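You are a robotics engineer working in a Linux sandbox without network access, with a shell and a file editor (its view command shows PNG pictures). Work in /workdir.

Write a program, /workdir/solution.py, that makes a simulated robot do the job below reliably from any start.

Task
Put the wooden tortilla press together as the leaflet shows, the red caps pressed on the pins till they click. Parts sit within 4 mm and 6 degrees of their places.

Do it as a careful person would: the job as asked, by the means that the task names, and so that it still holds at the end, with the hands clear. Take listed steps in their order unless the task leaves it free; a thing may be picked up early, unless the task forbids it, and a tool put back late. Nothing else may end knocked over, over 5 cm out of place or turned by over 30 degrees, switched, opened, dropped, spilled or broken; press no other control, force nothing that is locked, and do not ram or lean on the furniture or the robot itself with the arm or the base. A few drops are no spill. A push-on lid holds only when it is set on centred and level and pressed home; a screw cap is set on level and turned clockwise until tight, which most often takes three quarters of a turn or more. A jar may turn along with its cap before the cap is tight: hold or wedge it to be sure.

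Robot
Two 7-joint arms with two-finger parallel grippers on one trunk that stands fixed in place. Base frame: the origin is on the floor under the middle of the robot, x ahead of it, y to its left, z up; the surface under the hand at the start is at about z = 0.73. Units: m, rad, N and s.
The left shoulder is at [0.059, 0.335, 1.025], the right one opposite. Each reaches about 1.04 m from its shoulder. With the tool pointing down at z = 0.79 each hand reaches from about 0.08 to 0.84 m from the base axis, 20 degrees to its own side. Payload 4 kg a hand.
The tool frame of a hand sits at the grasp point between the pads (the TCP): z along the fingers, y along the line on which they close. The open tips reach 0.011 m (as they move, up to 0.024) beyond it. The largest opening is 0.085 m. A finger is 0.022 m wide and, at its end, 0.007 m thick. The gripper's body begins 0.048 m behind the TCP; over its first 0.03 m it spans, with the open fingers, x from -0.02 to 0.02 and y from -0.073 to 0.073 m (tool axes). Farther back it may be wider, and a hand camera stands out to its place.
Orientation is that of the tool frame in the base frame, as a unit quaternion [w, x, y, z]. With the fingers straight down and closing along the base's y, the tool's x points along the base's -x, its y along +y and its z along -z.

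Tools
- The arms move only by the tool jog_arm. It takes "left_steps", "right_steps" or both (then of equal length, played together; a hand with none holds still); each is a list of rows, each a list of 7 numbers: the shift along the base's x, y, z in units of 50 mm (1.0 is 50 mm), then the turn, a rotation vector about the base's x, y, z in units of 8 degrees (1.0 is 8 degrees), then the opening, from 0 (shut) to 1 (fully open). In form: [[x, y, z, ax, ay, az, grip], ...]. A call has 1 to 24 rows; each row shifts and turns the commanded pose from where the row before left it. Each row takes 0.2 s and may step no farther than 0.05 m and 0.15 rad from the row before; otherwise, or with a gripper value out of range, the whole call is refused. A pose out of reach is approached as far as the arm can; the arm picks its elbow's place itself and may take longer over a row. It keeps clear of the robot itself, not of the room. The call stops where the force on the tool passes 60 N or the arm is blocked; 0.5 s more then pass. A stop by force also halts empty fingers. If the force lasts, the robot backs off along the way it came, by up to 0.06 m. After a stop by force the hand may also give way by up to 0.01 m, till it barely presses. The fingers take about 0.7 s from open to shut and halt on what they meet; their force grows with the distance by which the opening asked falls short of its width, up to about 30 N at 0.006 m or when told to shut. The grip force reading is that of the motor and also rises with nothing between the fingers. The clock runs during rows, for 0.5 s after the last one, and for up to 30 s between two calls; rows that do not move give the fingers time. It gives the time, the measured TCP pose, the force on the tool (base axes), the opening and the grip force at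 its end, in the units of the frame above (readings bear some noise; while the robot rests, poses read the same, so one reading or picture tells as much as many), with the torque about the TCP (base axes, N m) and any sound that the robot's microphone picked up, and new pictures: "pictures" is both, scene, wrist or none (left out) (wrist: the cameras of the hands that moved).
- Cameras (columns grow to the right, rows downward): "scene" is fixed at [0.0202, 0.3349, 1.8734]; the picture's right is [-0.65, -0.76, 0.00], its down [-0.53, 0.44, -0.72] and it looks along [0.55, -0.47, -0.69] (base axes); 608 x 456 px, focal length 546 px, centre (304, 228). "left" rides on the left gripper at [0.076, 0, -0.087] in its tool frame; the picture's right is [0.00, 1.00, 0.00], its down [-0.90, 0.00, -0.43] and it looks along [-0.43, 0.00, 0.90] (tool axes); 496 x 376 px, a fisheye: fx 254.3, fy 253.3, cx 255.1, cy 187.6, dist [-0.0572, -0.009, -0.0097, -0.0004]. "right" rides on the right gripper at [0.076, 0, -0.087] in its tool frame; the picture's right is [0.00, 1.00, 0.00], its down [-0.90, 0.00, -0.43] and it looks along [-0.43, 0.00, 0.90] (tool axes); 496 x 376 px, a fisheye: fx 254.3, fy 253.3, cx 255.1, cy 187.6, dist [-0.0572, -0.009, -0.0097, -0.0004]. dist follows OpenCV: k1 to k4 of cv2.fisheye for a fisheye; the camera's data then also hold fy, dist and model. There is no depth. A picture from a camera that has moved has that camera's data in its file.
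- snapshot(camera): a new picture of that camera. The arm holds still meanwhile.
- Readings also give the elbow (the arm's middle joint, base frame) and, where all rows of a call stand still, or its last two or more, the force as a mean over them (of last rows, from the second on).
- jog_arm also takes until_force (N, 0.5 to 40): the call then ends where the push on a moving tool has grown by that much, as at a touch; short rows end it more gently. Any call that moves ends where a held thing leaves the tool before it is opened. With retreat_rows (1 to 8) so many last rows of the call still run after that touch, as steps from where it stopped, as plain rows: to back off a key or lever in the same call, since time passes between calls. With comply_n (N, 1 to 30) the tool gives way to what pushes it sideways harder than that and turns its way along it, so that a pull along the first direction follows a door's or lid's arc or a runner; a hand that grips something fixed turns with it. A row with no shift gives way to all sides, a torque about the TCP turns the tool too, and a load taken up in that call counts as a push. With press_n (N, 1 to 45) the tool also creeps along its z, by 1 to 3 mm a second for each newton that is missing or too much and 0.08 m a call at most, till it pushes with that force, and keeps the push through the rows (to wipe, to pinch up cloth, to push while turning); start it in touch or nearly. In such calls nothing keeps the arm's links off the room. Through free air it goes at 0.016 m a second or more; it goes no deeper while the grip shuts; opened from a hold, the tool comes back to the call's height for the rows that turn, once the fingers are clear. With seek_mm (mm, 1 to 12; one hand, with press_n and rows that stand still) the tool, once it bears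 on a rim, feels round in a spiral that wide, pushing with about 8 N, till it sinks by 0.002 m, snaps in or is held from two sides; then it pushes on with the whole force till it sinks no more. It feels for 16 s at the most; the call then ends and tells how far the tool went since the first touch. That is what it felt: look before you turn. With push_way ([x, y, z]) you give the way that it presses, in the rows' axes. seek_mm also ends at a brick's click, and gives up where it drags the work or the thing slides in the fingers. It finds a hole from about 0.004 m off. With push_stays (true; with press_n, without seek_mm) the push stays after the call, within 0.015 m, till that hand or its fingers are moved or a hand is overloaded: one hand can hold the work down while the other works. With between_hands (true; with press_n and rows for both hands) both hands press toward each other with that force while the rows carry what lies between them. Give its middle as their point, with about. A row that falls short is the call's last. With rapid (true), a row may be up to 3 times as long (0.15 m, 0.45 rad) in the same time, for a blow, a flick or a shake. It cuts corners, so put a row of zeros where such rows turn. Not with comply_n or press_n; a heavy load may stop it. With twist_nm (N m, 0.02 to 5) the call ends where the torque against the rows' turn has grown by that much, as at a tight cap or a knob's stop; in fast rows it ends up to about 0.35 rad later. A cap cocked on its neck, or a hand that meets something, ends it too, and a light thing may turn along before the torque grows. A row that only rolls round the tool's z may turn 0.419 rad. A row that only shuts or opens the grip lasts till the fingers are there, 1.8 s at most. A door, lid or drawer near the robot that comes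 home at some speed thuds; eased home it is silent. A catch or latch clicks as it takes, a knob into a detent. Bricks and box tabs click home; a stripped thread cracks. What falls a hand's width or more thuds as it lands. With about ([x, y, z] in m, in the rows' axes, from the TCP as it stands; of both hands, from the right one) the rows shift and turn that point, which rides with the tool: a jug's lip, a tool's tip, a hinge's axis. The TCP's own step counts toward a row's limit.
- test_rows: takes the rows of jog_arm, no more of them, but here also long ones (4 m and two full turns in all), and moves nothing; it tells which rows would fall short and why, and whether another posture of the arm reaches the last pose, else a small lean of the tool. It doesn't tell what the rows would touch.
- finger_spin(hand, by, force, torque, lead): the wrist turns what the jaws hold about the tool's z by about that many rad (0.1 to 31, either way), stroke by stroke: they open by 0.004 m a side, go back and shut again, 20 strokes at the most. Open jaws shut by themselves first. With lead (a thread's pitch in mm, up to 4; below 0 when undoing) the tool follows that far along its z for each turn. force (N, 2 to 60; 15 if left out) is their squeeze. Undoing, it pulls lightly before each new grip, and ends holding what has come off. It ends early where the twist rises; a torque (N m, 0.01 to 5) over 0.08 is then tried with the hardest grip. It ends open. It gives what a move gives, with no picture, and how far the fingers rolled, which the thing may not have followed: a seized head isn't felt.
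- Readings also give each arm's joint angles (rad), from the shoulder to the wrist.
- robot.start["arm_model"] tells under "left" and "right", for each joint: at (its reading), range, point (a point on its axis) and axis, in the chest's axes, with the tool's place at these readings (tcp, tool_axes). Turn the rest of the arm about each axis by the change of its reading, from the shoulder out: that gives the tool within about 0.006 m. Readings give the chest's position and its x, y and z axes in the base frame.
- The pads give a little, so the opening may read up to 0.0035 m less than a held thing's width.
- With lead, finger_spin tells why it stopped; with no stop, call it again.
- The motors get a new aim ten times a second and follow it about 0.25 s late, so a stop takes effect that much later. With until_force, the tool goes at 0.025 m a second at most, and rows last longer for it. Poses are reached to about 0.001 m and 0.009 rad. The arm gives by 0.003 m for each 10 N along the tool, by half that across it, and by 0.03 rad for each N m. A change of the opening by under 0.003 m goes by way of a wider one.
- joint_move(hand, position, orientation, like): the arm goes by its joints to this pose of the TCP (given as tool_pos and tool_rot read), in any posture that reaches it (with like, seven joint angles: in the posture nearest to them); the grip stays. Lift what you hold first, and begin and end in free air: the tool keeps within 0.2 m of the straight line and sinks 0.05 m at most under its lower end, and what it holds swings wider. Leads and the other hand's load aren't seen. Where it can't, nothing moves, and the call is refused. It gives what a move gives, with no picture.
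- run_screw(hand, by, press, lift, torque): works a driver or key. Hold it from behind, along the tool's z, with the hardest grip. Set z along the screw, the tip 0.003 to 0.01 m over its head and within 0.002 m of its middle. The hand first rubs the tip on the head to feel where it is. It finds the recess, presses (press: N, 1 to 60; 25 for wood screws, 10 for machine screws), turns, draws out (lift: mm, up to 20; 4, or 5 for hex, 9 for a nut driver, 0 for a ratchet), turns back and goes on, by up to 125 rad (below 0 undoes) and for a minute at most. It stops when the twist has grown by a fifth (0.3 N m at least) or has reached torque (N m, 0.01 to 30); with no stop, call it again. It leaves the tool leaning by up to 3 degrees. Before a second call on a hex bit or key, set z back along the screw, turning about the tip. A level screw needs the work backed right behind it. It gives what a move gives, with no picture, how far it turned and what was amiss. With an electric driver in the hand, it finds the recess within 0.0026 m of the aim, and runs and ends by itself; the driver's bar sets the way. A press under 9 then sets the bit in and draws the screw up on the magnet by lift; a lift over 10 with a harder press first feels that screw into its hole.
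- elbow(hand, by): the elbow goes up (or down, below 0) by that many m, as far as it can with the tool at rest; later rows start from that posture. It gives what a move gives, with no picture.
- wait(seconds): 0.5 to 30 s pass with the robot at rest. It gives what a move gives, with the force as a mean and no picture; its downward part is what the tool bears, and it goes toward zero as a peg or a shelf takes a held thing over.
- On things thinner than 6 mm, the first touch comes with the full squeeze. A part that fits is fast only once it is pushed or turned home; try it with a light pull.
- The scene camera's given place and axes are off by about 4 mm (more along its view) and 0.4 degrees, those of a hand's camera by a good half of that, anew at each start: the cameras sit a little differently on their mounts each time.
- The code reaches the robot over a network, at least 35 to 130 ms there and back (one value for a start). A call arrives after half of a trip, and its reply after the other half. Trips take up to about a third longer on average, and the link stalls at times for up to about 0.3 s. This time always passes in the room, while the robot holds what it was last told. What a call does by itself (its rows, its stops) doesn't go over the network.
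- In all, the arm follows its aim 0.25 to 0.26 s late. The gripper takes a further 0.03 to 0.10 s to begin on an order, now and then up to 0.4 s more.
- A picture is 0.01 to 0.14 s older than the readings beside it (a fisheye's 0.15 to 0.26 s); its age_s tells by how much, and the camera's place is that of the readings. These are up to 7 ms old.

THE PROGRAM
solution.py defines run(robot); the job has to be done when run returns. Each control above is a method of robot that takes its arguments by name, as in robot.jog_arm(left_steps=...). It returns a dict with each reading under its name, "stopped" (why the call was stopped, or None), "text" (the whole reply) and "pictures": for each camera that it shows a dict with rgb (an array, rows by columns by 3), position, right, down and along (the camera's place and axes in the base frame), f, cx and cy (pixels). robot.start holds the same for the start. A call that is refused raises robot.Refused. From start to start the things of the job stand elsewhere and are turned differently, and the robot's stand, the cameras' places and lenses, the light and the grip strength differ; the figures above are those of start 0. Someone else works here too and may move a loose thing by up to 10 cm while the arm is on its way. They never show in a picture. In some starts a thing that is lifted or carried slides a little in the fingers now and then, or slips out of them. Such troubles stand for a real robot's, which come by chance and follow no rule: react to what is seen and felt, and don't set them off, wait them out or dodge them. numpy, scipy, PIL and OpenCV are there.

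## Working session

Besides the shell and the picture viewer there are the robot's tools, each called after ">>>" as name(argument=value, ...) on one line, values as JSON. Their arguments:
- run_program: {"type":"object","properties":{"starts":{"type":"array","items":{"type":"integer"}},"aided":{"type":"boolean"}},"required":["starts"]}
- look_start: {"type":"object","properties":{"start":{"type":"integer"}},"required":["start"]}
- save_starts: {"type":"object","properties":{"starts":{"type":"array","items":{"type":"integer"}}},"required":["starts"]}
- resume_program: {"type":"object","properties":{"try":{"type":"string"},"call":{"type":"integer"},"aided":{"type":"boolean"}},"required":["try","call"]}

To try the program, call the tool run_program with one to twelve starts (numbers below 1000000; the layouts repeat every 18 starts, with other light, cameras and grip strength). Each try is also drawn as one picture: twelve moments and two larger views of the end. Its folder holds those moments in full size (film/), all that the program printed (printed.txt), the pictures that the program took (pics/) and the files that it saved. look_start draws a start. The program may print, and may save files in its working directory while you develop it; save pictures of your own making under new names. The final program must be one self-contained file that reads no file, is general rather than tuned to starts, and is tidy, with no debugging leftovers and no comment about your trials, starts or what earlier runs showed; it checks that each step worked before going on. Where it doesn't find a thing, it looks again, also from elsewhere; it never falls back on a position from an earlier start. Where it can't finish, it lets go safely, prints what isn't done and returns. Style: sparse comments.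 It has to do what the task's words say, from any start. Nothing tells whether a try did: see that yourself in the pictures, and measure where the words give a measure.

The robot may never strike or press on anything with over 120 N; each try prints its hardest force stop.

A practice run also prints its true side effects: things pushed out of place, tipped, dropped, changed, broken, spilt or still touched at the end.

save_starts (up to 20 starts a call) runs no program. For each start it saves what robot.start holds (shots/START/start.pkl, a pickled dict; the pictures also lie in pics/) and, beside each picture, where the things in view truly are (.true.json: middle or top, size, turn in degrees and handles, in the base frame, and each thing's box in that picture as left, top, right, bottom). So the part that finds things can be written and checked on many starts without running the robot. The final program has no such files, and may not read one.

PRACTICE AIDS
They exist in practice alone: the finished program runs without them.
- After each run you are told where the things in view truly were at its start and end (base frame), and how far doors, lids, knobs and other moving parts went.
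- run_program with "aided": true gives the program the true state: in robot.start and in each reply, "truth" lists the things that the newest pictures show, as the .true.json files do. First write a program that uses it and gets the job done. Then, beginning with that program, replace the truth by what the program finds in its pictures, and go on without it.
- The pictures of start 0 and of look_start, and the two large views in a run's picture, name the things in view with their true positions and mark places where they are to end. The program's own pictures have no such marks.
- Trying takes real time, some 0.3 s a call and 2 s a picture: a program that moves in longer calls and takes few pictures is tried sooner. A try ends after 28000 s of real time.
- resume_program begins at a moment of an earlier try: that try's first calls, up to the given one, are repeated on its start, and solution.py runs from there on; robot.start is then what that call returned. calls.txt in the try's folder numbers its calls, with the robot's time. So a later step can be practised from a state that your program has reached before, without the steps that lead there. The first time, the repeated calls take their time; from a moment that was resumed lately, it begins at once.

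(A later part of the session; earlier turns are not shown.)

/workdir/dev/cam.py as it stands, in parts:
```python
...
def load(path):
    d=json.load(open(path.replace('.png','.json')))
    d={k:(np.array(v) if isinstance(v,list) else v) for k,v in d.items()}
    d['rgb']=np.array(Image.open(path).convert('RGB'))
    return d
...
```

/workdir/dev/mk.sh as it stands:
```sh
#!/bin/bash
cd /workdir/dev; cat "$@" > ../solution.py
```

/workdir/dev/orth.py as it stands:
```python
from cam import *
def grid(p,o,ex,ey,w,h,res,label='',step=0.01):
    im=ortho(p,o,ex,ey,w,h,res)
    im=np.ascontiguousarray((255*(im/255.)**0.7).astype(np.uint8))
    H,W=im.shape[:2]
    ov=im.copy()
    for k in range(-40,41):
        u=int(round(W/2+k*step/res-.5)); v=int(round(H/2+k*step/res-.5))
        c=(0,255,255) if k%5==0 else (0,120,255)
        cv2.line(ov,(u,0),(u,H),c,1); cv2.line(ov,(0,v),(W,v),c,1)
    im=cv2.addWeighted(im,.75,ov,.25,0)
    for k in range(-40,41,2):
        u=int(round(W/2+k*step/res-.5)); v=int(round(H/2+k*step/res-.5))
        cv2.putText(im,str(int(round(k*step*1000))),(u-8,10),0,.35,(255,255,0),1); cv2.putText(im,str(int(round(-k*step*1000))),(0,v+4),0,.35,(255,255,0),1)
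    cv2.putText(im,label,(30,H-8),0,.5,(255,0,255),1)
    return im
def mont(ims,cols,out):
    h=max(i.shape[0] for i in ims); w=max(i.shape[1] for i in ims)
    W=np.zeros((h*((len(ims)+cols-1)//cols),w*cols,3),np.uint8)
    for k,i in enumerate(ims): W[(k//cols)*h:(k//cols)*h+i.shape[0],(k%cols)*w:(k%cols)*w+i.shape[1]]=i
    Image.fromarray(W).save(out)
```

View /workdir/pics/m0.png

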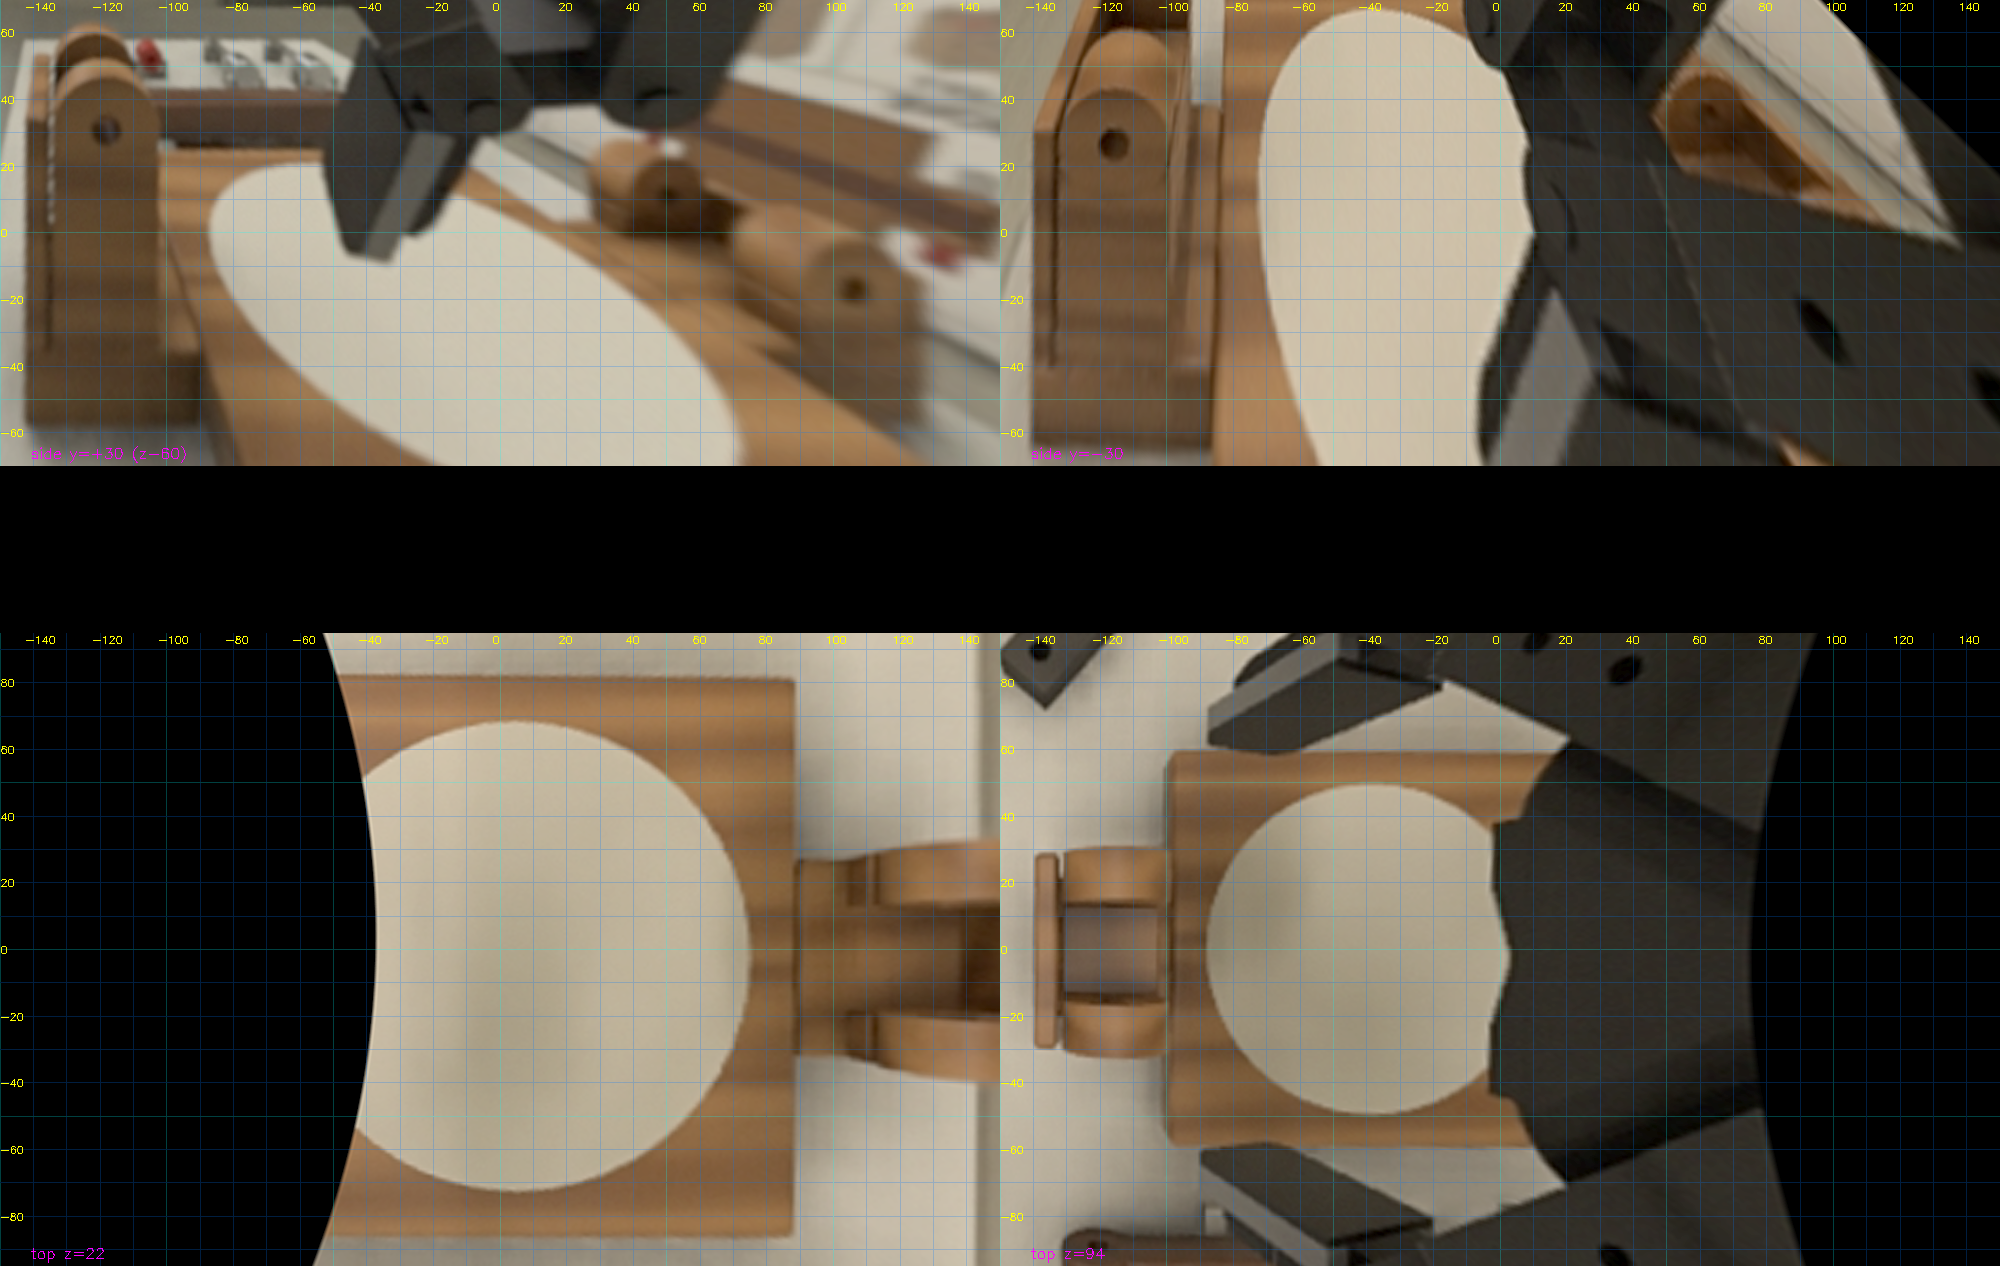

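```bash
cd /workdir/dev; cat > xlib.py <<'EOF'
import numpy as np, pickle
from scipy.spatial.transform import Rotation as Rot
def rz(a): return Rot.from_euler('z',a,degrees=True).as_matrix()
def ry(a): return Rot.from_euler('y',a,degrees=True).as_matrix()
def rx(a): return Rot.from_euler('x',a,degrees=True).as_matrix()
def qm(q): return Rot.from_quat([q[1],q[2],q[3],q[0]]).as_matrix()
def mq(R):
    q=Rot.from_matrix(R).as_quat(); return [float(q[3]),float(q[0]),float(q[1]),float(q[2])]
FLIP=np.diag([1.,-1.,-1.])
CAM=np.array([0.076,0,-0.087])
CAMR=np.array([[0,1,0],[-0.9019,0,-0.432],[-0.432,0,0.9019]])
SIDE={'left':1,'right':-1}
def tool(phi,pitch=0,roll=0):
    "camera side at azimuth phi; pitch>0: fingers point toward the camera side"
    return rz(phi)@rx(roll)@ry(-pitch)@FLIP
def ik(h,p,R,sw=0.):
    S=np.array([0.06,0.33*SIDE[h],1.025]); W=p-0.3095*R[:,2]; d=W-S; L=np.linalg.norm(d); a,b=0.4208,0.3143
    if L>a+b: return None
    u=d/L; up=np.array([0,0,1.])-u*u[2]; up/=np.linalg.norm(up); out=np.cross(up,u)*SIDE[h]
    c=(a*a+L*L-b*b)/(2*L); E=S+u*c+np.sqrt(a*a-c*c)*(up*np.cos(sw)+out*np.sin(sw))
    e=(E-S)/a; f=(W-E)/b
    q1=np.arctan2(e[1],e[0]); q2=np.arccos(e[2]); M=rz(np.degrees(q1))@ry(np.degrees(q2)); g=M.T@f
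    q3=np.arctan2(g[1],g[0]); q4=np.arccos(g[2]); M=M@rz(np.degrees(q3))@ry(np.degrees(q4)); g=M.T@R[:,2]
    q5=np.arctan2(g[1],g[0]); q6=np.arccos(g[2]); M=M@rz(np.degrees(q5))@ry(np.degrees(q6)); g=-M.T@R[:,0]
    q7=np.arctan2(g[1],g[0]); s=SIDE[h]
    return np.array([-s*q1,q2,s*q3,q4,s*q5,q6,s*q7])
def swivel(h,p,R,E):
    S=np.array([0.06,0.33*SIDE[h],1.025]); W=p-0.3095*R[:,2]; d=W-S; u=d/np.linalg.norm(d)
    up=np.array([0,0,1.])-u*u[2]; up/=np.linalg.norm(up); out=np.cross(up,u)*SIDE[h]
    return np.arctan2((E-S)@out,(E-S)@up)
def split(h,p,R):
    z=R[:,2]; ax=np.cross([0,0,-1.],z); s=np.linalg.norm(ax); t=ax/(s+1e-12)*np.arctan2(s,-z[2])
    x=Rot.from_rotvec(-t).apply(R[:,0]); phi=np.arctan2(x[1],x[0])
    W=p-0.3095*z; al=np.arctan2(W[1]-0.33*SIDE[h],W[0]-0.06)-0.2*SIDE[h]
    return np.r_[p,t[:2],al+(phi-al+np.pi)%(2*np.pi)-np.pi]
def join(v):
    return v[:3],Rot.from_rotvec([v[3],v[4],0]).as_matrix()@rz(np.degrees(v[5]))@FLIP
class X:
    def __init__(s,robot):
        s.r=robot; s.last=robot.start; s.grip={h:min(1,s.last[h+'_grip_width']/0.085) for h in('left','right')}; s.pics=[]; s.quiet=False
    def pose(s,h): return np.array(s.last[h+'_tool_pos']),qm(s.last[h+'_tool_rot'])
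    def truth(s,cam='scene'):
        return s.r.snapshot(camera=cam)['truth']
    def jog(s,**kw):
        s.last=s.r.jog_arm(**{'pictures':'none',**kw})
        if s.last['stopped']: print('STOP',s.last['stopped'])
        extra=[l for l in s.last['text'].split('\n') if not l.startswith(('left_','right_','time','chest'))]
        if extra: print('   #',extra)
        return s.last
    def show(s,h,p=None,R=None):
        pp,RR=s.pose(h); L=s.last
        e='' if p is None else f'err {((pp-p)*1000).round(1)} {np.degrees(Rot.from_matrix(RR@R.T).as_rotvec()).round(1)}'
        print(h[0],pp.round(4),e,'F',L[h+'_wrist_force'],'T',L[h+'_wrist_torque'],'w',L[h+'_grip_width'],L[h+'_grasp_force'],'sw',round(np.degrees(swivel(h,pp,RR,np.array(L[h+'_elbow'])))),'q',np.round(L[h+'_joint angles'][3:],1),'t',L['time'])
    def go(s,h,p=None,R=None,g=None,step=0.04,rstep=0.13,hold=2,fine=False,**kw):
        p0,R0=s.pose(h)
        p=p0 if p is None else np.array(p,float); R=R0 if R is None else R
        if g is not None: s.grip[h]=g
        q=ik(h,p,R,0.3)
        if q is None or q[3]<0.25 or q[5]>2.0 or abs(q[6])>3.0:
            print('UNREACHABLE',h,p,q); return None
        a,b=split(h,p0,R0),split(h,p,R)
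        n=max(1,int(np.ceil(max(np.linalg.norm((b-a)[:3])/step,np.linalg.norm((b-a)[3:])/rstep))))
        P=[join(a+(b-a)*k/n) for k in range(n+1)]
        rows=[[float(v) for v in np.r_[(B[0]-A[0])/0.05,Rot.from_matrix(B[1]@A[1].T).as_rotvec()/np.radians(8),s.grip[h]]] for A,B in zip(P,P[1:])]
        rows+=[[0,0,0,0,0,0,float(s.grip[h])]]*hold
        while rows:
            s.jog(**{h+'_steps':rows[:24]},**kw); rows=rows[24:]
            if s.last['stopped']: break
        if fine and not s.last['stopped']: return s.go(h,p,R)
        if not s.quiet: s.show(h,p,R)
        return s.last
    def rel(s,h,d,n=1,hold=0,g=None,w=(0,0,0),**kw):
        if g is not None: s.grip[h]=g
        rows=[[float(v) for v in np.r_[np.array(d)/n/0.05,np.array(w)/n/8,s.grip[h]]]]*n+[[0,0,0,0,0,0,float(s.grip[h])]]*hold
        s.jog(**{h+'_steps':rows},**kw); s.show(h); return s.last
    def setgrip(s,h,g): return s.rel(h,[0,0,0],g=g,hold=2)
    def snap(s,h,tag=''):
        r=s.r.snapshot(camera=h); p=dict(r['pictures'][h]); p.update(hand=h,tag=tag,truth=r.get('truth'))
        if h!='scene':
            p['tp'],p['tR']=s.pose(h); p['width']=s.last[h+'_grip_width']
        p['all']={k:(s.pose(k),s.last[k+'_grip_width']) for k in SIDE}
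        s.pics.append(p); return p
    def save(s): pickle.dump(s.pics,open('pics.pkl','wb'))
    def look(s,h,target,dist,R,tag=''):
        if s.go(h,np.array(target)-R@CAMR[2]*dist-R@CAM,R) is None: return
        return s.snap(h,tag)
EOF
python3 -c "
from xlib import *
for i in (0,9,10):
    d=pickle.load(open(f'../shots/{i}/start.pkl','rb'))
    for h in SIDE:
        p,R=np.array(d[h+'_tool_pos']),qm(d[h+'_tool_rot']); sw=swivel(h,p,R,np.array(d[h+'_elbow']))
        print(np.degrees(sw),ik(h,p,R,sw).round(2),d[h+'_joint angles'],split(h,p,R).round(2))
"
cat > e3.py <<'EOF'
def run(robot):
    x=X(robot)
    B=np.array([0.607,0.064,0.742])
    x.go('left',[0.42,0.35,1.05],tool(0))
    h='right'
    x.go(h,[0.5,-0.1,1.0],tool(90))
    for t,d,o in [([0,0,.03],.30,(90,20)),([-.116,0,.07],.19,(90,0)),([-.116,0,.07],.20,(130,0)),([0,0,.03],.28,(45,20)),([0,0,.03],.3,(0,25)),([.1,0,.04],.19,(0,35)),
        ([.116,0,.04],.18,(-90,-15,25)),([.116,0,.04],.19,(-90,-30,20)),([.116,0,.04],.19,(-130,-25,10)),([0,0,.04],.28,(-90,-15,0)),([-.116,0,.07],.19,(-90,-25,0)),([-.116,0,.08],.19,(-90,0,0)),([-.116,0,.07],.2,(-125,-20,0)),([-.116,0,.08],.2,(-45,0,0)),([-.116,0,.08],.2,(0,-15,0))]:
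        x.look(h,B+t,d,tool(*o),'base')
    V=np.array([0.610,-0.081,0.762])
    x.go(h,[0.5,-0.1,0.98],tool(0))
    for t,d,o in [([0,0,0],.24,(0,25)),([.08,0,0],.17,(0,25)),([-.08,0,0],.17,(0,25)),([-.09,0,0],.17,(-90,-25)),([0,0,0],.18,(-90,-25)),([.09,0,0],.17,(-90,-25)),([0,0,0],.22,(-90,10)),([0,0,0],.22,(90,25))]:
        x.look(h,V+t,d,tool(*o),'lever')
    V=np.array([0.60,-0.197,0.762])
    for t,d,o in [([0.03,0,0],.15,(90,15)),([-0.06,0,0],.15,(90,0)),([0.06,0,0],.15,(45,10)),([0.06,0,0],.15,(0,25)),([-0.06,0,0],.15,(0,0)),([-0.06,0,0],.15,(-90,25)),([0.03,0,0],.15,(-90,25)),([0.03,0,0],.15,(-90,-15))]:
        x.look(h,V+t,d,tool(*o),'pins')
    x.go(h,[0.42,-0.35,1.05],tool(0))
    h='left'
    x.go(h,[0.5,0.1,1.0],tool(0))
    for t,d,o in [([0,0,.03],.30,(0,25)),([.116,0,.04],.19,(0,35)),([.116,0,.04],.19,(90,-25,-20)),([0,0,.04],.28,(90,-20,0)),([-.116,0,.07],.19,(90,-25,0))]:
        x.look(h,B+t,d,tool(*o),'base')
    V=np.array([0.521,0.359,0.765]); 
    x.go(h,[0.5,0.3,1.0])
    for t,d,o in [([0,0,0],.25,(90,25)),([0,0,0],.2,(60,0)),([-.07,0.04,0],.18,(60,-10)),([0,0,0],.2,(0,0)),([0,0,0],.2,(-30,0)),([0,0,0],.2,(-30,25)),([0,0,0],.2,(-120,0)),([-.07,0.04,0],.18,(-120,-20)),([0,0,0],.2,(-150,0))]:
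        x.look(h,V+t,d,tool(*o),'lid')
    V=np.array([0.701,0.181,0.752])
    x.go(h,[0.6,0.25,0.95],tool(0))
    for t,d,o in [([0,0,0],.17,(0,25)),([0,0,0],.17,(90,0))]:
        x.look(h,V+t,d,tool(*o),'saddle')
    x.save()
EOF
./mk.sh xlib.py e3.py
```

```text
21.201571956369037 [-0.14  0.47 -0.72  1.38  0.31  1.4   2.57] [-0.098, 0.48, -0.653, 1.361, 0.288, 1.396, 2.592] [ 0.51  0.19  1.04  0.    0.   -3.14]
37.13982992441642 [-0.53  0.53 -1.23  1.45  0.5   1.51  2.46] [-0.49, 0.541, -1.168, 1.421, 0.496, 1.497, 2.482] [ 0.49 -0.24  1.06 -0.   -0.    3.14]
23.268578720010517 [ 0.    0.58 -0.68  1.35  0.36  1.34  2.45] [0.028, 0.588, -0.644, 1.328, 0.349, 1.339, 2.47] [ 0.53  0.13  1.    0.    0.   -3.14]
-42.39923782483345 [ 0.4   0.71  1.12  1.35 -0.63  1.46 -2.46] [0.44, 0.7, 1.175, 1.372, -0.639, 1.477, -2.442] [ 0.56 -0.42  1.    0.    0.    3.14]
35.954332304368904 [-0.94  0.44 -1.45  1.55  0.43  1.54  2.63] [-0.88, 0.445, -1.365, 1.52, 0.435, 1.527, 2.658] [ 0.44  0.32  1.09  0.   -0.   -3.14]
21.070162681893805 [ 0.13  0.6  -0.59  1.23  0.32  1.4   2.45] [0.159, 0.604, -0.536, 1.22, 0.298, 1.395, 2.473] [ 0.53 -0.1   1.01  0.    0.    3.14]
```

>>> run_program(starts=[12], aided=true)

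```text
start 12: the program ran to its end; ended at 130 s after 99 calls; force stops 0; side effects: none; picture: runs/005_start12/film.png
truly, at the start (base frame, m): wooden press base middle [0.607, 0.064, 0.797], turned -90.0 degrees; wooden press lid middle [0.521, 0.359, 0.765], turned 60.0 degrees; iron saddle middle [0.701, 0.181, 0.752], turned -98.0 degrees; dark press lever middle [0.61, -0.081, 0.762], turned -90.0 degrees; hinge pin middle [0.693, -0.197, 0.762], turned -5.0 degrees; hinge pin middle [0.633, -0.198, 0.762], turned -5.0 degrees; red pin cap middle [0.563, -0.196, 0.762], turned 0.0 degrees; red pin cap middle [0.503, -0.196, 0.762], turned 0.0 degrees; white prep board middle [0.607, 0.064, 0.746], turned -90.0 degrees; dial middle [0.54, -0.61, 0.948], turned to 0.0 degrees (shut 0.0, open 355.0); kitchen timer middle [0.54, -0.61, 0.917], turned -100.0 degrees
truly, at the end (base frame, m): wooden press base middle [0.607, 0.064, 0.797], turned -90.0 degrees; wooden press lid middle [0.521, 0.359, 0.765], turned 60.0 degrees; iron saddle middle [0.701, 0.181, 0.752], turned -98.0 degrees; dark press lever middle [0.61, -0.081, 0.762], turned -90.0 degrees; hinge pin middle [0.693, -0.197, 0.762], turned -5.0 degrees; hinge pin middle [0.633, -0.198, 0.762], turned -5.0 degrees; red pin cap middle [0.563, -0.196, 0.762], turned 0.0 degrees; red pin cap middle [0.503, -0.196, 0.762], turned 0.0 degrees; white prep board middle [0.607, 0.064, 0.746], turned -90.0 degrees; press leaflet middle [0.923, 0.012, 0.863], turned -82.0 degrees; dial middle [0.54, -0.61, 0.948], turned to 0.0 degrees (shut 0.0, open 355.0); kitchen timer middle [0.54, -0.61, 0.917], turned -100.0 degrees
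truly, parts that move: dial turns from 0 (shut) to 355 (open) degrees: 0 at the start, 0 to 0 on the way, 0 at the end
] t 101.7
   # ["left joints allow a turn about the tool's z of: [5.061, -2.967]"]
l [0.5259 0.3665 0.8591] err [-0.3 -1.5  0.7] [ 0.1  0.2 -0.1] F [-0.1, 0.6, -0.2] T [-0.03, -0.01, -0.01] w 0.0852 0.0 sw 18 q [ 1.7  0.4  0.9 -1.3] t 104.0
   # ["left joints allow a turn about the tool's z of: [4.887, -3.316]"]
l [0.4576 0.4124 0.8386] err [-0.8  0.6 -0.3] [-0.1 -0.3  0.3] F [0.1, 0.6, -0.8] T [0.02, 0.0, -0.05] w 0.0852 0.0 sw 22 q [ 1.8  0.3  0.9 -1.1] t 105.6
   # ["left joints allow a turn about the tool's z of: [4.014, -4.014]"]
l [0.5312 0.3589 0.8574] err [-0.2 -0.1 -1. ] [ 0.2  0.  -0.2] F [0.2, 0.4, 0.1] T [-0.01, 0.01, 0.02] w 0.0852 0.0 sw 31 q [ 1.7  0.6  1.  -0.5] t 108.4
   # ["left joints allow a turn about the tool's z of: [3.491, -4.538]"]
l [0.531  0.354  0.8588] err [1.  0.2 0.4] [ 0.1 -0.   0.1] F [-0.5, -0.6, -0.1] T [-0.01, 0.0, 0.01] w 0.0852 0.0 sw 36 q [ 1.7  0.7  1.  -0. ] t 110.2
   # ["left joints allow a turn about the tool's z of: [3.491, -4.887]"]
l [0.4948 0.3736 0.8546] err [-0.2 -0.4  0.6] [ 0.  0. -0.] F [-0.1, -0.4, 0.4] T [-0.03, -0.02, 0.01] w 0.0852 0.1 sw 34 q [ 2.1  0.8  0.3 -0. ] t 112.0
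   # ["left joints allow a turn about the tool's z of: [1.92, -6.109]"]
l [0.5152 0.3507 0.8576] err [-0.6  0.7 -0.8] [0.1 0.3 0. ] F [0.8, 1.2, 0.5] T [-0.01, -0.01, 0.02] w 0.0852 0.0 sw 55 q [1.7 1.  1.2 1.3] t 115.6
   # ["left joints allow a turn about the tool's z of: [2.269, -6.283]"]
l [0.4354 0.3734 0.8351] err [-1.9 -1.9 -0.1] [-0.  -0.4 -0.1] F [0.5, -0.4, 0.1] T [-0.02, -0.01, -0.02] w 0.0852 0.1 sw 36 q [2.2 1.3 1.  0.8] t 117.3
   # ["left joints allow a turn about the tool's z of: [1.396, -6.283]"]
l [0.513  0.3546 0.8583] err [ 1.   0.8 -0.1] [ 0.   0.  -0.1] F [0.4, 0.2, 0.3] T [-0.01, -0.04, -0.01] w 0.0852 0.0 sw 62 q [1.7 1.1 1.3 1.8] t 119.3
   # ["left joints allow a turn about the tool's z of: [4.014, -3.491]"]
l [0.6    0.2511 0.9515] err [0.  1.1 1.5] [-0.2  0.2  0.2] F [-0.7, 0.0, -0.5] T [0.03, -0.02, 0.0] w 0.0852 0.0 sw 33 q [ 1.2  0.5  1.3 -0.5] t 124.6
   # ["left joints allow a turn about the tool's z of: [4.363, -3.665]"]
l [0.6696 0.1825 0.8096] err [-1.1  1.5 -1.4] [-0.  -0.1  0.2] F [-0.2, 0.2, -0.4] T [-0.03, -0.01, 0.01] w 0.0852 0.0 sw 20 q [ 1.6  1.   0.5 -1.1] t 126.6
   # ["left joints allow a turn about the tool's z of: [5.236, -1.396]"]
l [0.702  0.1766 0.8205] err [ 1.  -1.8  2.2] [ 0.3 -0.2 -0.3] F [0.1, 0.2, -0.6] T [0.02, 0.0, 0.02] w 0.0852 0.0 sw 22 q [ 0.9  0.4  1.3 -2. ] t 130.2
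```

```bash
cd /workdir; sed -i "s/'time','chest'))\]/'time','chest','left joints','right joints'))]/" dev/xlib.py; grep -v "joints allow" runs/005_start12/printed.txt | sed 's/F \[.*w 0/w 0/' | head -50; ls runs/005_start12; cd dev; python3 -c "
import pickle
from orth import *
P=pickle.load(open('../runs/005_start12/pics.pkl','rb'))
ims=[]
for i,p in enumerate(P):
    im=p['rgb'].copy(); cv2.putText(im,str(i)+p['hand'][0],(5,20),0,.7,(255,255,0),2); ims.append(im)
mont(ims[:20],4,'../pics/m0.png'); mont(ims[20:],5,'../pics/m1.png')
"
```

```text
l [0.4193 0.3494 1.0511] err [-0.7 -0.6  1.1] [ 0.1 -0.1 -0.1] w 0.0852 0.0 sw 4 q [1.7 0.  1.3 0. ] t 6.5
r [ 0.5012 -0.1015  0.9998] err [ 1.2 -1.5 -0.2] [0.1 0.1 0.2] w 0.0852 0.2 sw 21 q [1.4 0.3 1.3 0.8] t 10.1
r [0.6074 0.0524 0.9627] err [ 0.4  0.8 -0.1] [-0.3 -0.1 -0.3] w 0.0852 0.1 sw 30 q [0.9 0.2 1.2 0.9] t 12.1
r [0.491  0.0711 0.8959] err [ 0.   1.  -0.5] [ 0.2 -0.1 -0.2] w 0.0852 0.1 sw 24 q [1.2 0.4 1.2 0.6] t 13.9
r [0.483  0.0708 0.9053] err [-1.3 -1.2 -0.1] [0.  0.1 0.2] w 0.0852 0.0 sw 30 q [1.2 0.5 1.3 1.2] t 16.2
r [0.5974 0.0525 0.9416] err [ 0.6 -1.3 -1.3] [-0.   0.4  0.2] w 0.0852 0.1 sw 15 q [1.3 0.2 0.9 0. ] t 19.6
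r [0.5771 0.0651 0.9616] err [-0.9  1.1  0.6] [-0.1 -0.2  0.1] w 0.0852 0.1 sw -2 q [ 1.3  0.3  0.9 -0.9] t 22.0
r [0.6653 0.065  0.8555] err [1.7 1.  0.9] [0.1 0.2 0. ] w 0.0852 0.0 sw -7 q [ 1.3  0.5  0.5 -1.1] t 23.8
r [0.6917 0.0426 0.8463] err [-0.7 -0.2 -1.2] [ 0.1  0.2 -0.2] w 0.0852 0.1 sw -4 q [ 1.3 -0.2  0.5 -1.9] t 27.3
r [0.6984 0.0163 0.8477] err [-0.7 -0.3 -0.1] [-0.4 -0.2 -0.1] w 0.0852 0.0 sw 14 q [ 1.3 -0.4  0.5 -1.5] t 28.9
UNREACHABLE right [0.68671235 0.04071467 0.85476499] [ 0.34840724  0.89772269 -0.38112252  1.2562804   0.54115521  0.60452829
 -3.13704103]
r [ 0.6077 -0.0204  0.9298] err [ 0.7  1.9 -0.5] [0.1 0.3 0.2] w 0.0852 0.0 sw 5 q [ 1.1 -0.2  1.2 -1.9] t 30.7
r [0.4901 0.0203 0.8886] err [-0.9 -2.5  2.7] [ 0.2 -0.1 -0. ] w 0.0852 0.2 sw 8 q [ 1.7 -0.4  0.7 -1.8] t 32.5
r [0.4909 0.0584 0.9048] err [-0.1  0.5 -1.6] [ 0.1 -0.1 -0.1] w 0.0852 0.1 sw -2 q [ 1.2 -0.1  1.2 -2.3] t 34.4
UNREACHABLE right [0.46707576 0.02983264 0.89619149] [ 0.29497393  0.55964204 -0.54980453  1.78042399  0.38937323  0.55463916
  3.07644765]
r [0.4992 0.0566 0.9145] err [ 0.8 -0.  -0.9] [-0.  -0.4 -0. ] w 0.0852 0.0 sw 6 q [ 1.2  0.1  1.2 -1.6] t 36.8
r [0.5247 0.0651 0.9094] err [-0.5  1.1 -0.1] [-0.2  0.1 -0.1] w 0.0852 0.1 sw 18 q [ 0.6  0.1  1.7 -0.7] t 39.2
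r [ 0.4997 -0.1013  0.9779] err [-0.3 -1.3 -2.1] [-0.1  0.   0.1] w 0.0852 0.1 sw 11 q [ 1.4  0.2  1.2 -0.6] t 41.2
r [ 0.5808 -0.0813  0.8941] err [ 0.4 -0.3  3.1] [0.3 0.  0.3] w 0.0852 0.1 sw 4 q [ 1.7  0.5  0.5 -1. ] t 43.0
r [ 0.66   -0.0795  0.822 ] err [0.3 1.5 1. ] [-0.  -0.1 -0.4] w 0.0852 0.1 sw 4 q [ 1.5  0.6  0.5 -0.9] t 44.6
r [ 0.4983 -0.0818  0.8209] err [-1.4 -0.8 -0.1] [-0.1 -0.1 -0. ] w 0.0852 0.0 sw -6 q [ 2.   0.6  0.2 -1.3] t 46.7
r [ 0.5219 -0.1066  0.8227] err [ 1.9  0.1 -0.5] [ 0.2 -0.3  0.1] w 0.0852 0.1 sw 18 q [ 1.7 -0.3  0.6 -1.6] t 50.3
r [ 0.6106 -0.1153  0.8285] err [ 0.6 -0.9 -1. ] [-0.1  0.3 -0. ] w 0.0852 0.0 sw 16 q [ 1.4 -0.2  0.8 -1.6] t 52.0
r [ 0.7    -0.1051  0.8223] err [ 0.   1.6 -0.9] [-0.2 -0.2  0. ] w 0.0852 0.1 sw 17 q [ 1.  -0.2  1.1 -1.7] t 53.6
r [ 0.6097 -0.0816  0.8764] err [-0.3 -1.2  1.4] [0.1 0.2 0.1] w 0.0852 0.0 sw 2 q [ 1.   0.1  1.3 -2.1] t 55.6
r [ 0.6098 -0.1108  0.8704] err [-0.2  0.  -0.6] [ 0.2  0.1 -0.1] w 0.0852 0.1 sw 51 q [1.4 0.5 1.  1. ] t 62.4
r [ 0.6288 -0.2211  0.8064] err [-1.2 -0.8  0.7] [-0.4  0.2 -0.1] w 0.0852 0.1 sw 46 q [1.3 0.6 1.  1.1] t 64.2
r [ 0.5418 -0.2071  0.8106] err [1.8 1.1 0.3] [ 0.2 -0.2 -0.2] w 0.0852 0.0 sw 35 q [1.6 0.7 1.  0.7] t 65.8
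r [ 0.6455 -0.2109  0.8074] err [-0.8 -0.2 -0.2] [-0.1  0.1  0.4] w 0.0852 0.1 sw 31 q [1.4 0.6 0.8 0.2] t 68.5
r [ 0.6287 -0.1966  0.8014] err [-0.7  0.4  0.4] [ 0.2 -0.1 -0.1] w 0.0852 0.1 sw 1 q [ 1.8  0.6  0.2 -0.8] t 70.9
r [ 0.5287 -0.1975  0.8099] err [-0.1 -0.5 -0.4] [ 0.  -0.3 -0.1] w 0.0852 0.0 sw 16 q [ 1.7  0.4  0.8 -0.6] t 72.8
r [ 0.5406 -0.1663  0.8001] err [ 0.6  0.1 -0.9] [0.3 0.2 0.2] w 0.0852 0.1 sw -9 q [ 1.4  0.2  1.1 -2.2] t 76.4
r [ 0.6301 -0.1654  0.8019] err [0.1 1.  0.9] [-0.2  0.2 -0. ] w 0.0852 0.1 sw -11 q [ 1.   0.2  1.3 -2.1] t 78.0
r [ 0.6302 -0.1986  0.8112] err [ 0.2  0.1 -0.3] [-0.2 -0.1 -0.3] w 0.0852 0.0 sw 7 q [ 1.3 -0.2  0.9 -1.6] t 80.2
r [ 0.4186 -0.3502  1.0523] err [-1.4 -0.2  2.3] [-0.3  0.3  0.1] w 0.0852 0.1 sw 7 q [ 1.7  0.1  1.3 -0. ] t 83.9
l [0.4993 0.0989 0.9995] err [-0.7 -1.1 -0.5] [ 0.1 -0.1 -0.1] w 0.0852 0.1 sw 13 q [ 1.4  0.2  1.3 -0.6] t 86.2
l [0.5777 0.066  0.9612] err [-0.3  2.   0.2] [-0.5  0.3  0.2] w 0.0852 0.1 sw 8 q [ 1.6  0.5  0.8 -0.9] t 88.0
l [0.6787 0.0629 0.8556] err [-0.9 -1.1  1. ] [ 0.2 -0.  -0.3] w 0.0852 0.0 sw -2 q [ 1.6  0.8  0.4 -1.2] t 89.8
l [0.6994 0.1068 0.85  ] err [ 1.7  1.6 -1.4] [-0.1 -0.1  0.4] w 0.0852 0.1 sw 22 q [ 1.4 -0.1  0.5 -1.6] t 93.5
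l [0.6074 0.1619 0.9208] err [ 0.4 -1.  -1.4] [-0.1  0.2 -0.3] w 0.0852 0.1 sw 18 q [ 1.3 -0.1  1.1 -1.7] t 95.3
l [0.4898 0.1073 0.8884] err [-1.2  2.1  2.5] [ 0.3  0.1 -0. ] w 0.0852 0.0 sw 18 q [ 1.8 -0.2  0.7 -1.7] t 97.1
l [0.5013 0.2974 0.9984] err [ 1.3 -2.6 -1.6] [ 0.1 -0.1  0. ] w 0.0852 0.0 sw 16 q [ 1.6 -0.2  1.2 -1.4] t 99.3
l [0.5221 0.332  0.9046] err [1.1 2.5 0.6] [-0.2 -0.   0.1] w 0.0852 0.0 sw 8 q [ 1.6  0.6  1.1 -2.2] t 101.7
l [0.5259 0.3665 0.8591] err [-0.3 -1.5  0.7] [ 0.1  0.2 -0.1] w 0.0852 0.0 sw 18 q [ 1.7  0.4  0.9 -1.3] t 104.0
l [0.4576 0.4124 0.8386] err [-0.8  0.6 -0.3] [-0.1 -0.3  0.3] w 0.0852 0.0 sw 22 q [ 1.8  0.3  0.9 -1.1] t 105.6
l [0.5312 0.3589 0.8574] err [-0.2 -0.1 -1. ] [ 0.2  0.  -0.2] w 0.0852 0.0 sw 31 q [ 1.7  0.6  1.  -0.5] t 108.4
l [0.531  0.354  0.8588] err [1.  0.2 0.4] [ 0.1 -0.   0.1] w 0.0852 0.0 sw 36 q [ 1.7  0.7  1.  -0. ] t 110.2
l [0.4948 0.3736 0.8546] err [-0.2 -0.4  0.6] [ 0.  0. -0.] w 0.0852 0.1 sw 34 q [ 2.1  0.8  0.3 -0. ] t 112.0
calls.txt
film
film.png
pics
pics.pkl
printed.txt
solution.py
```

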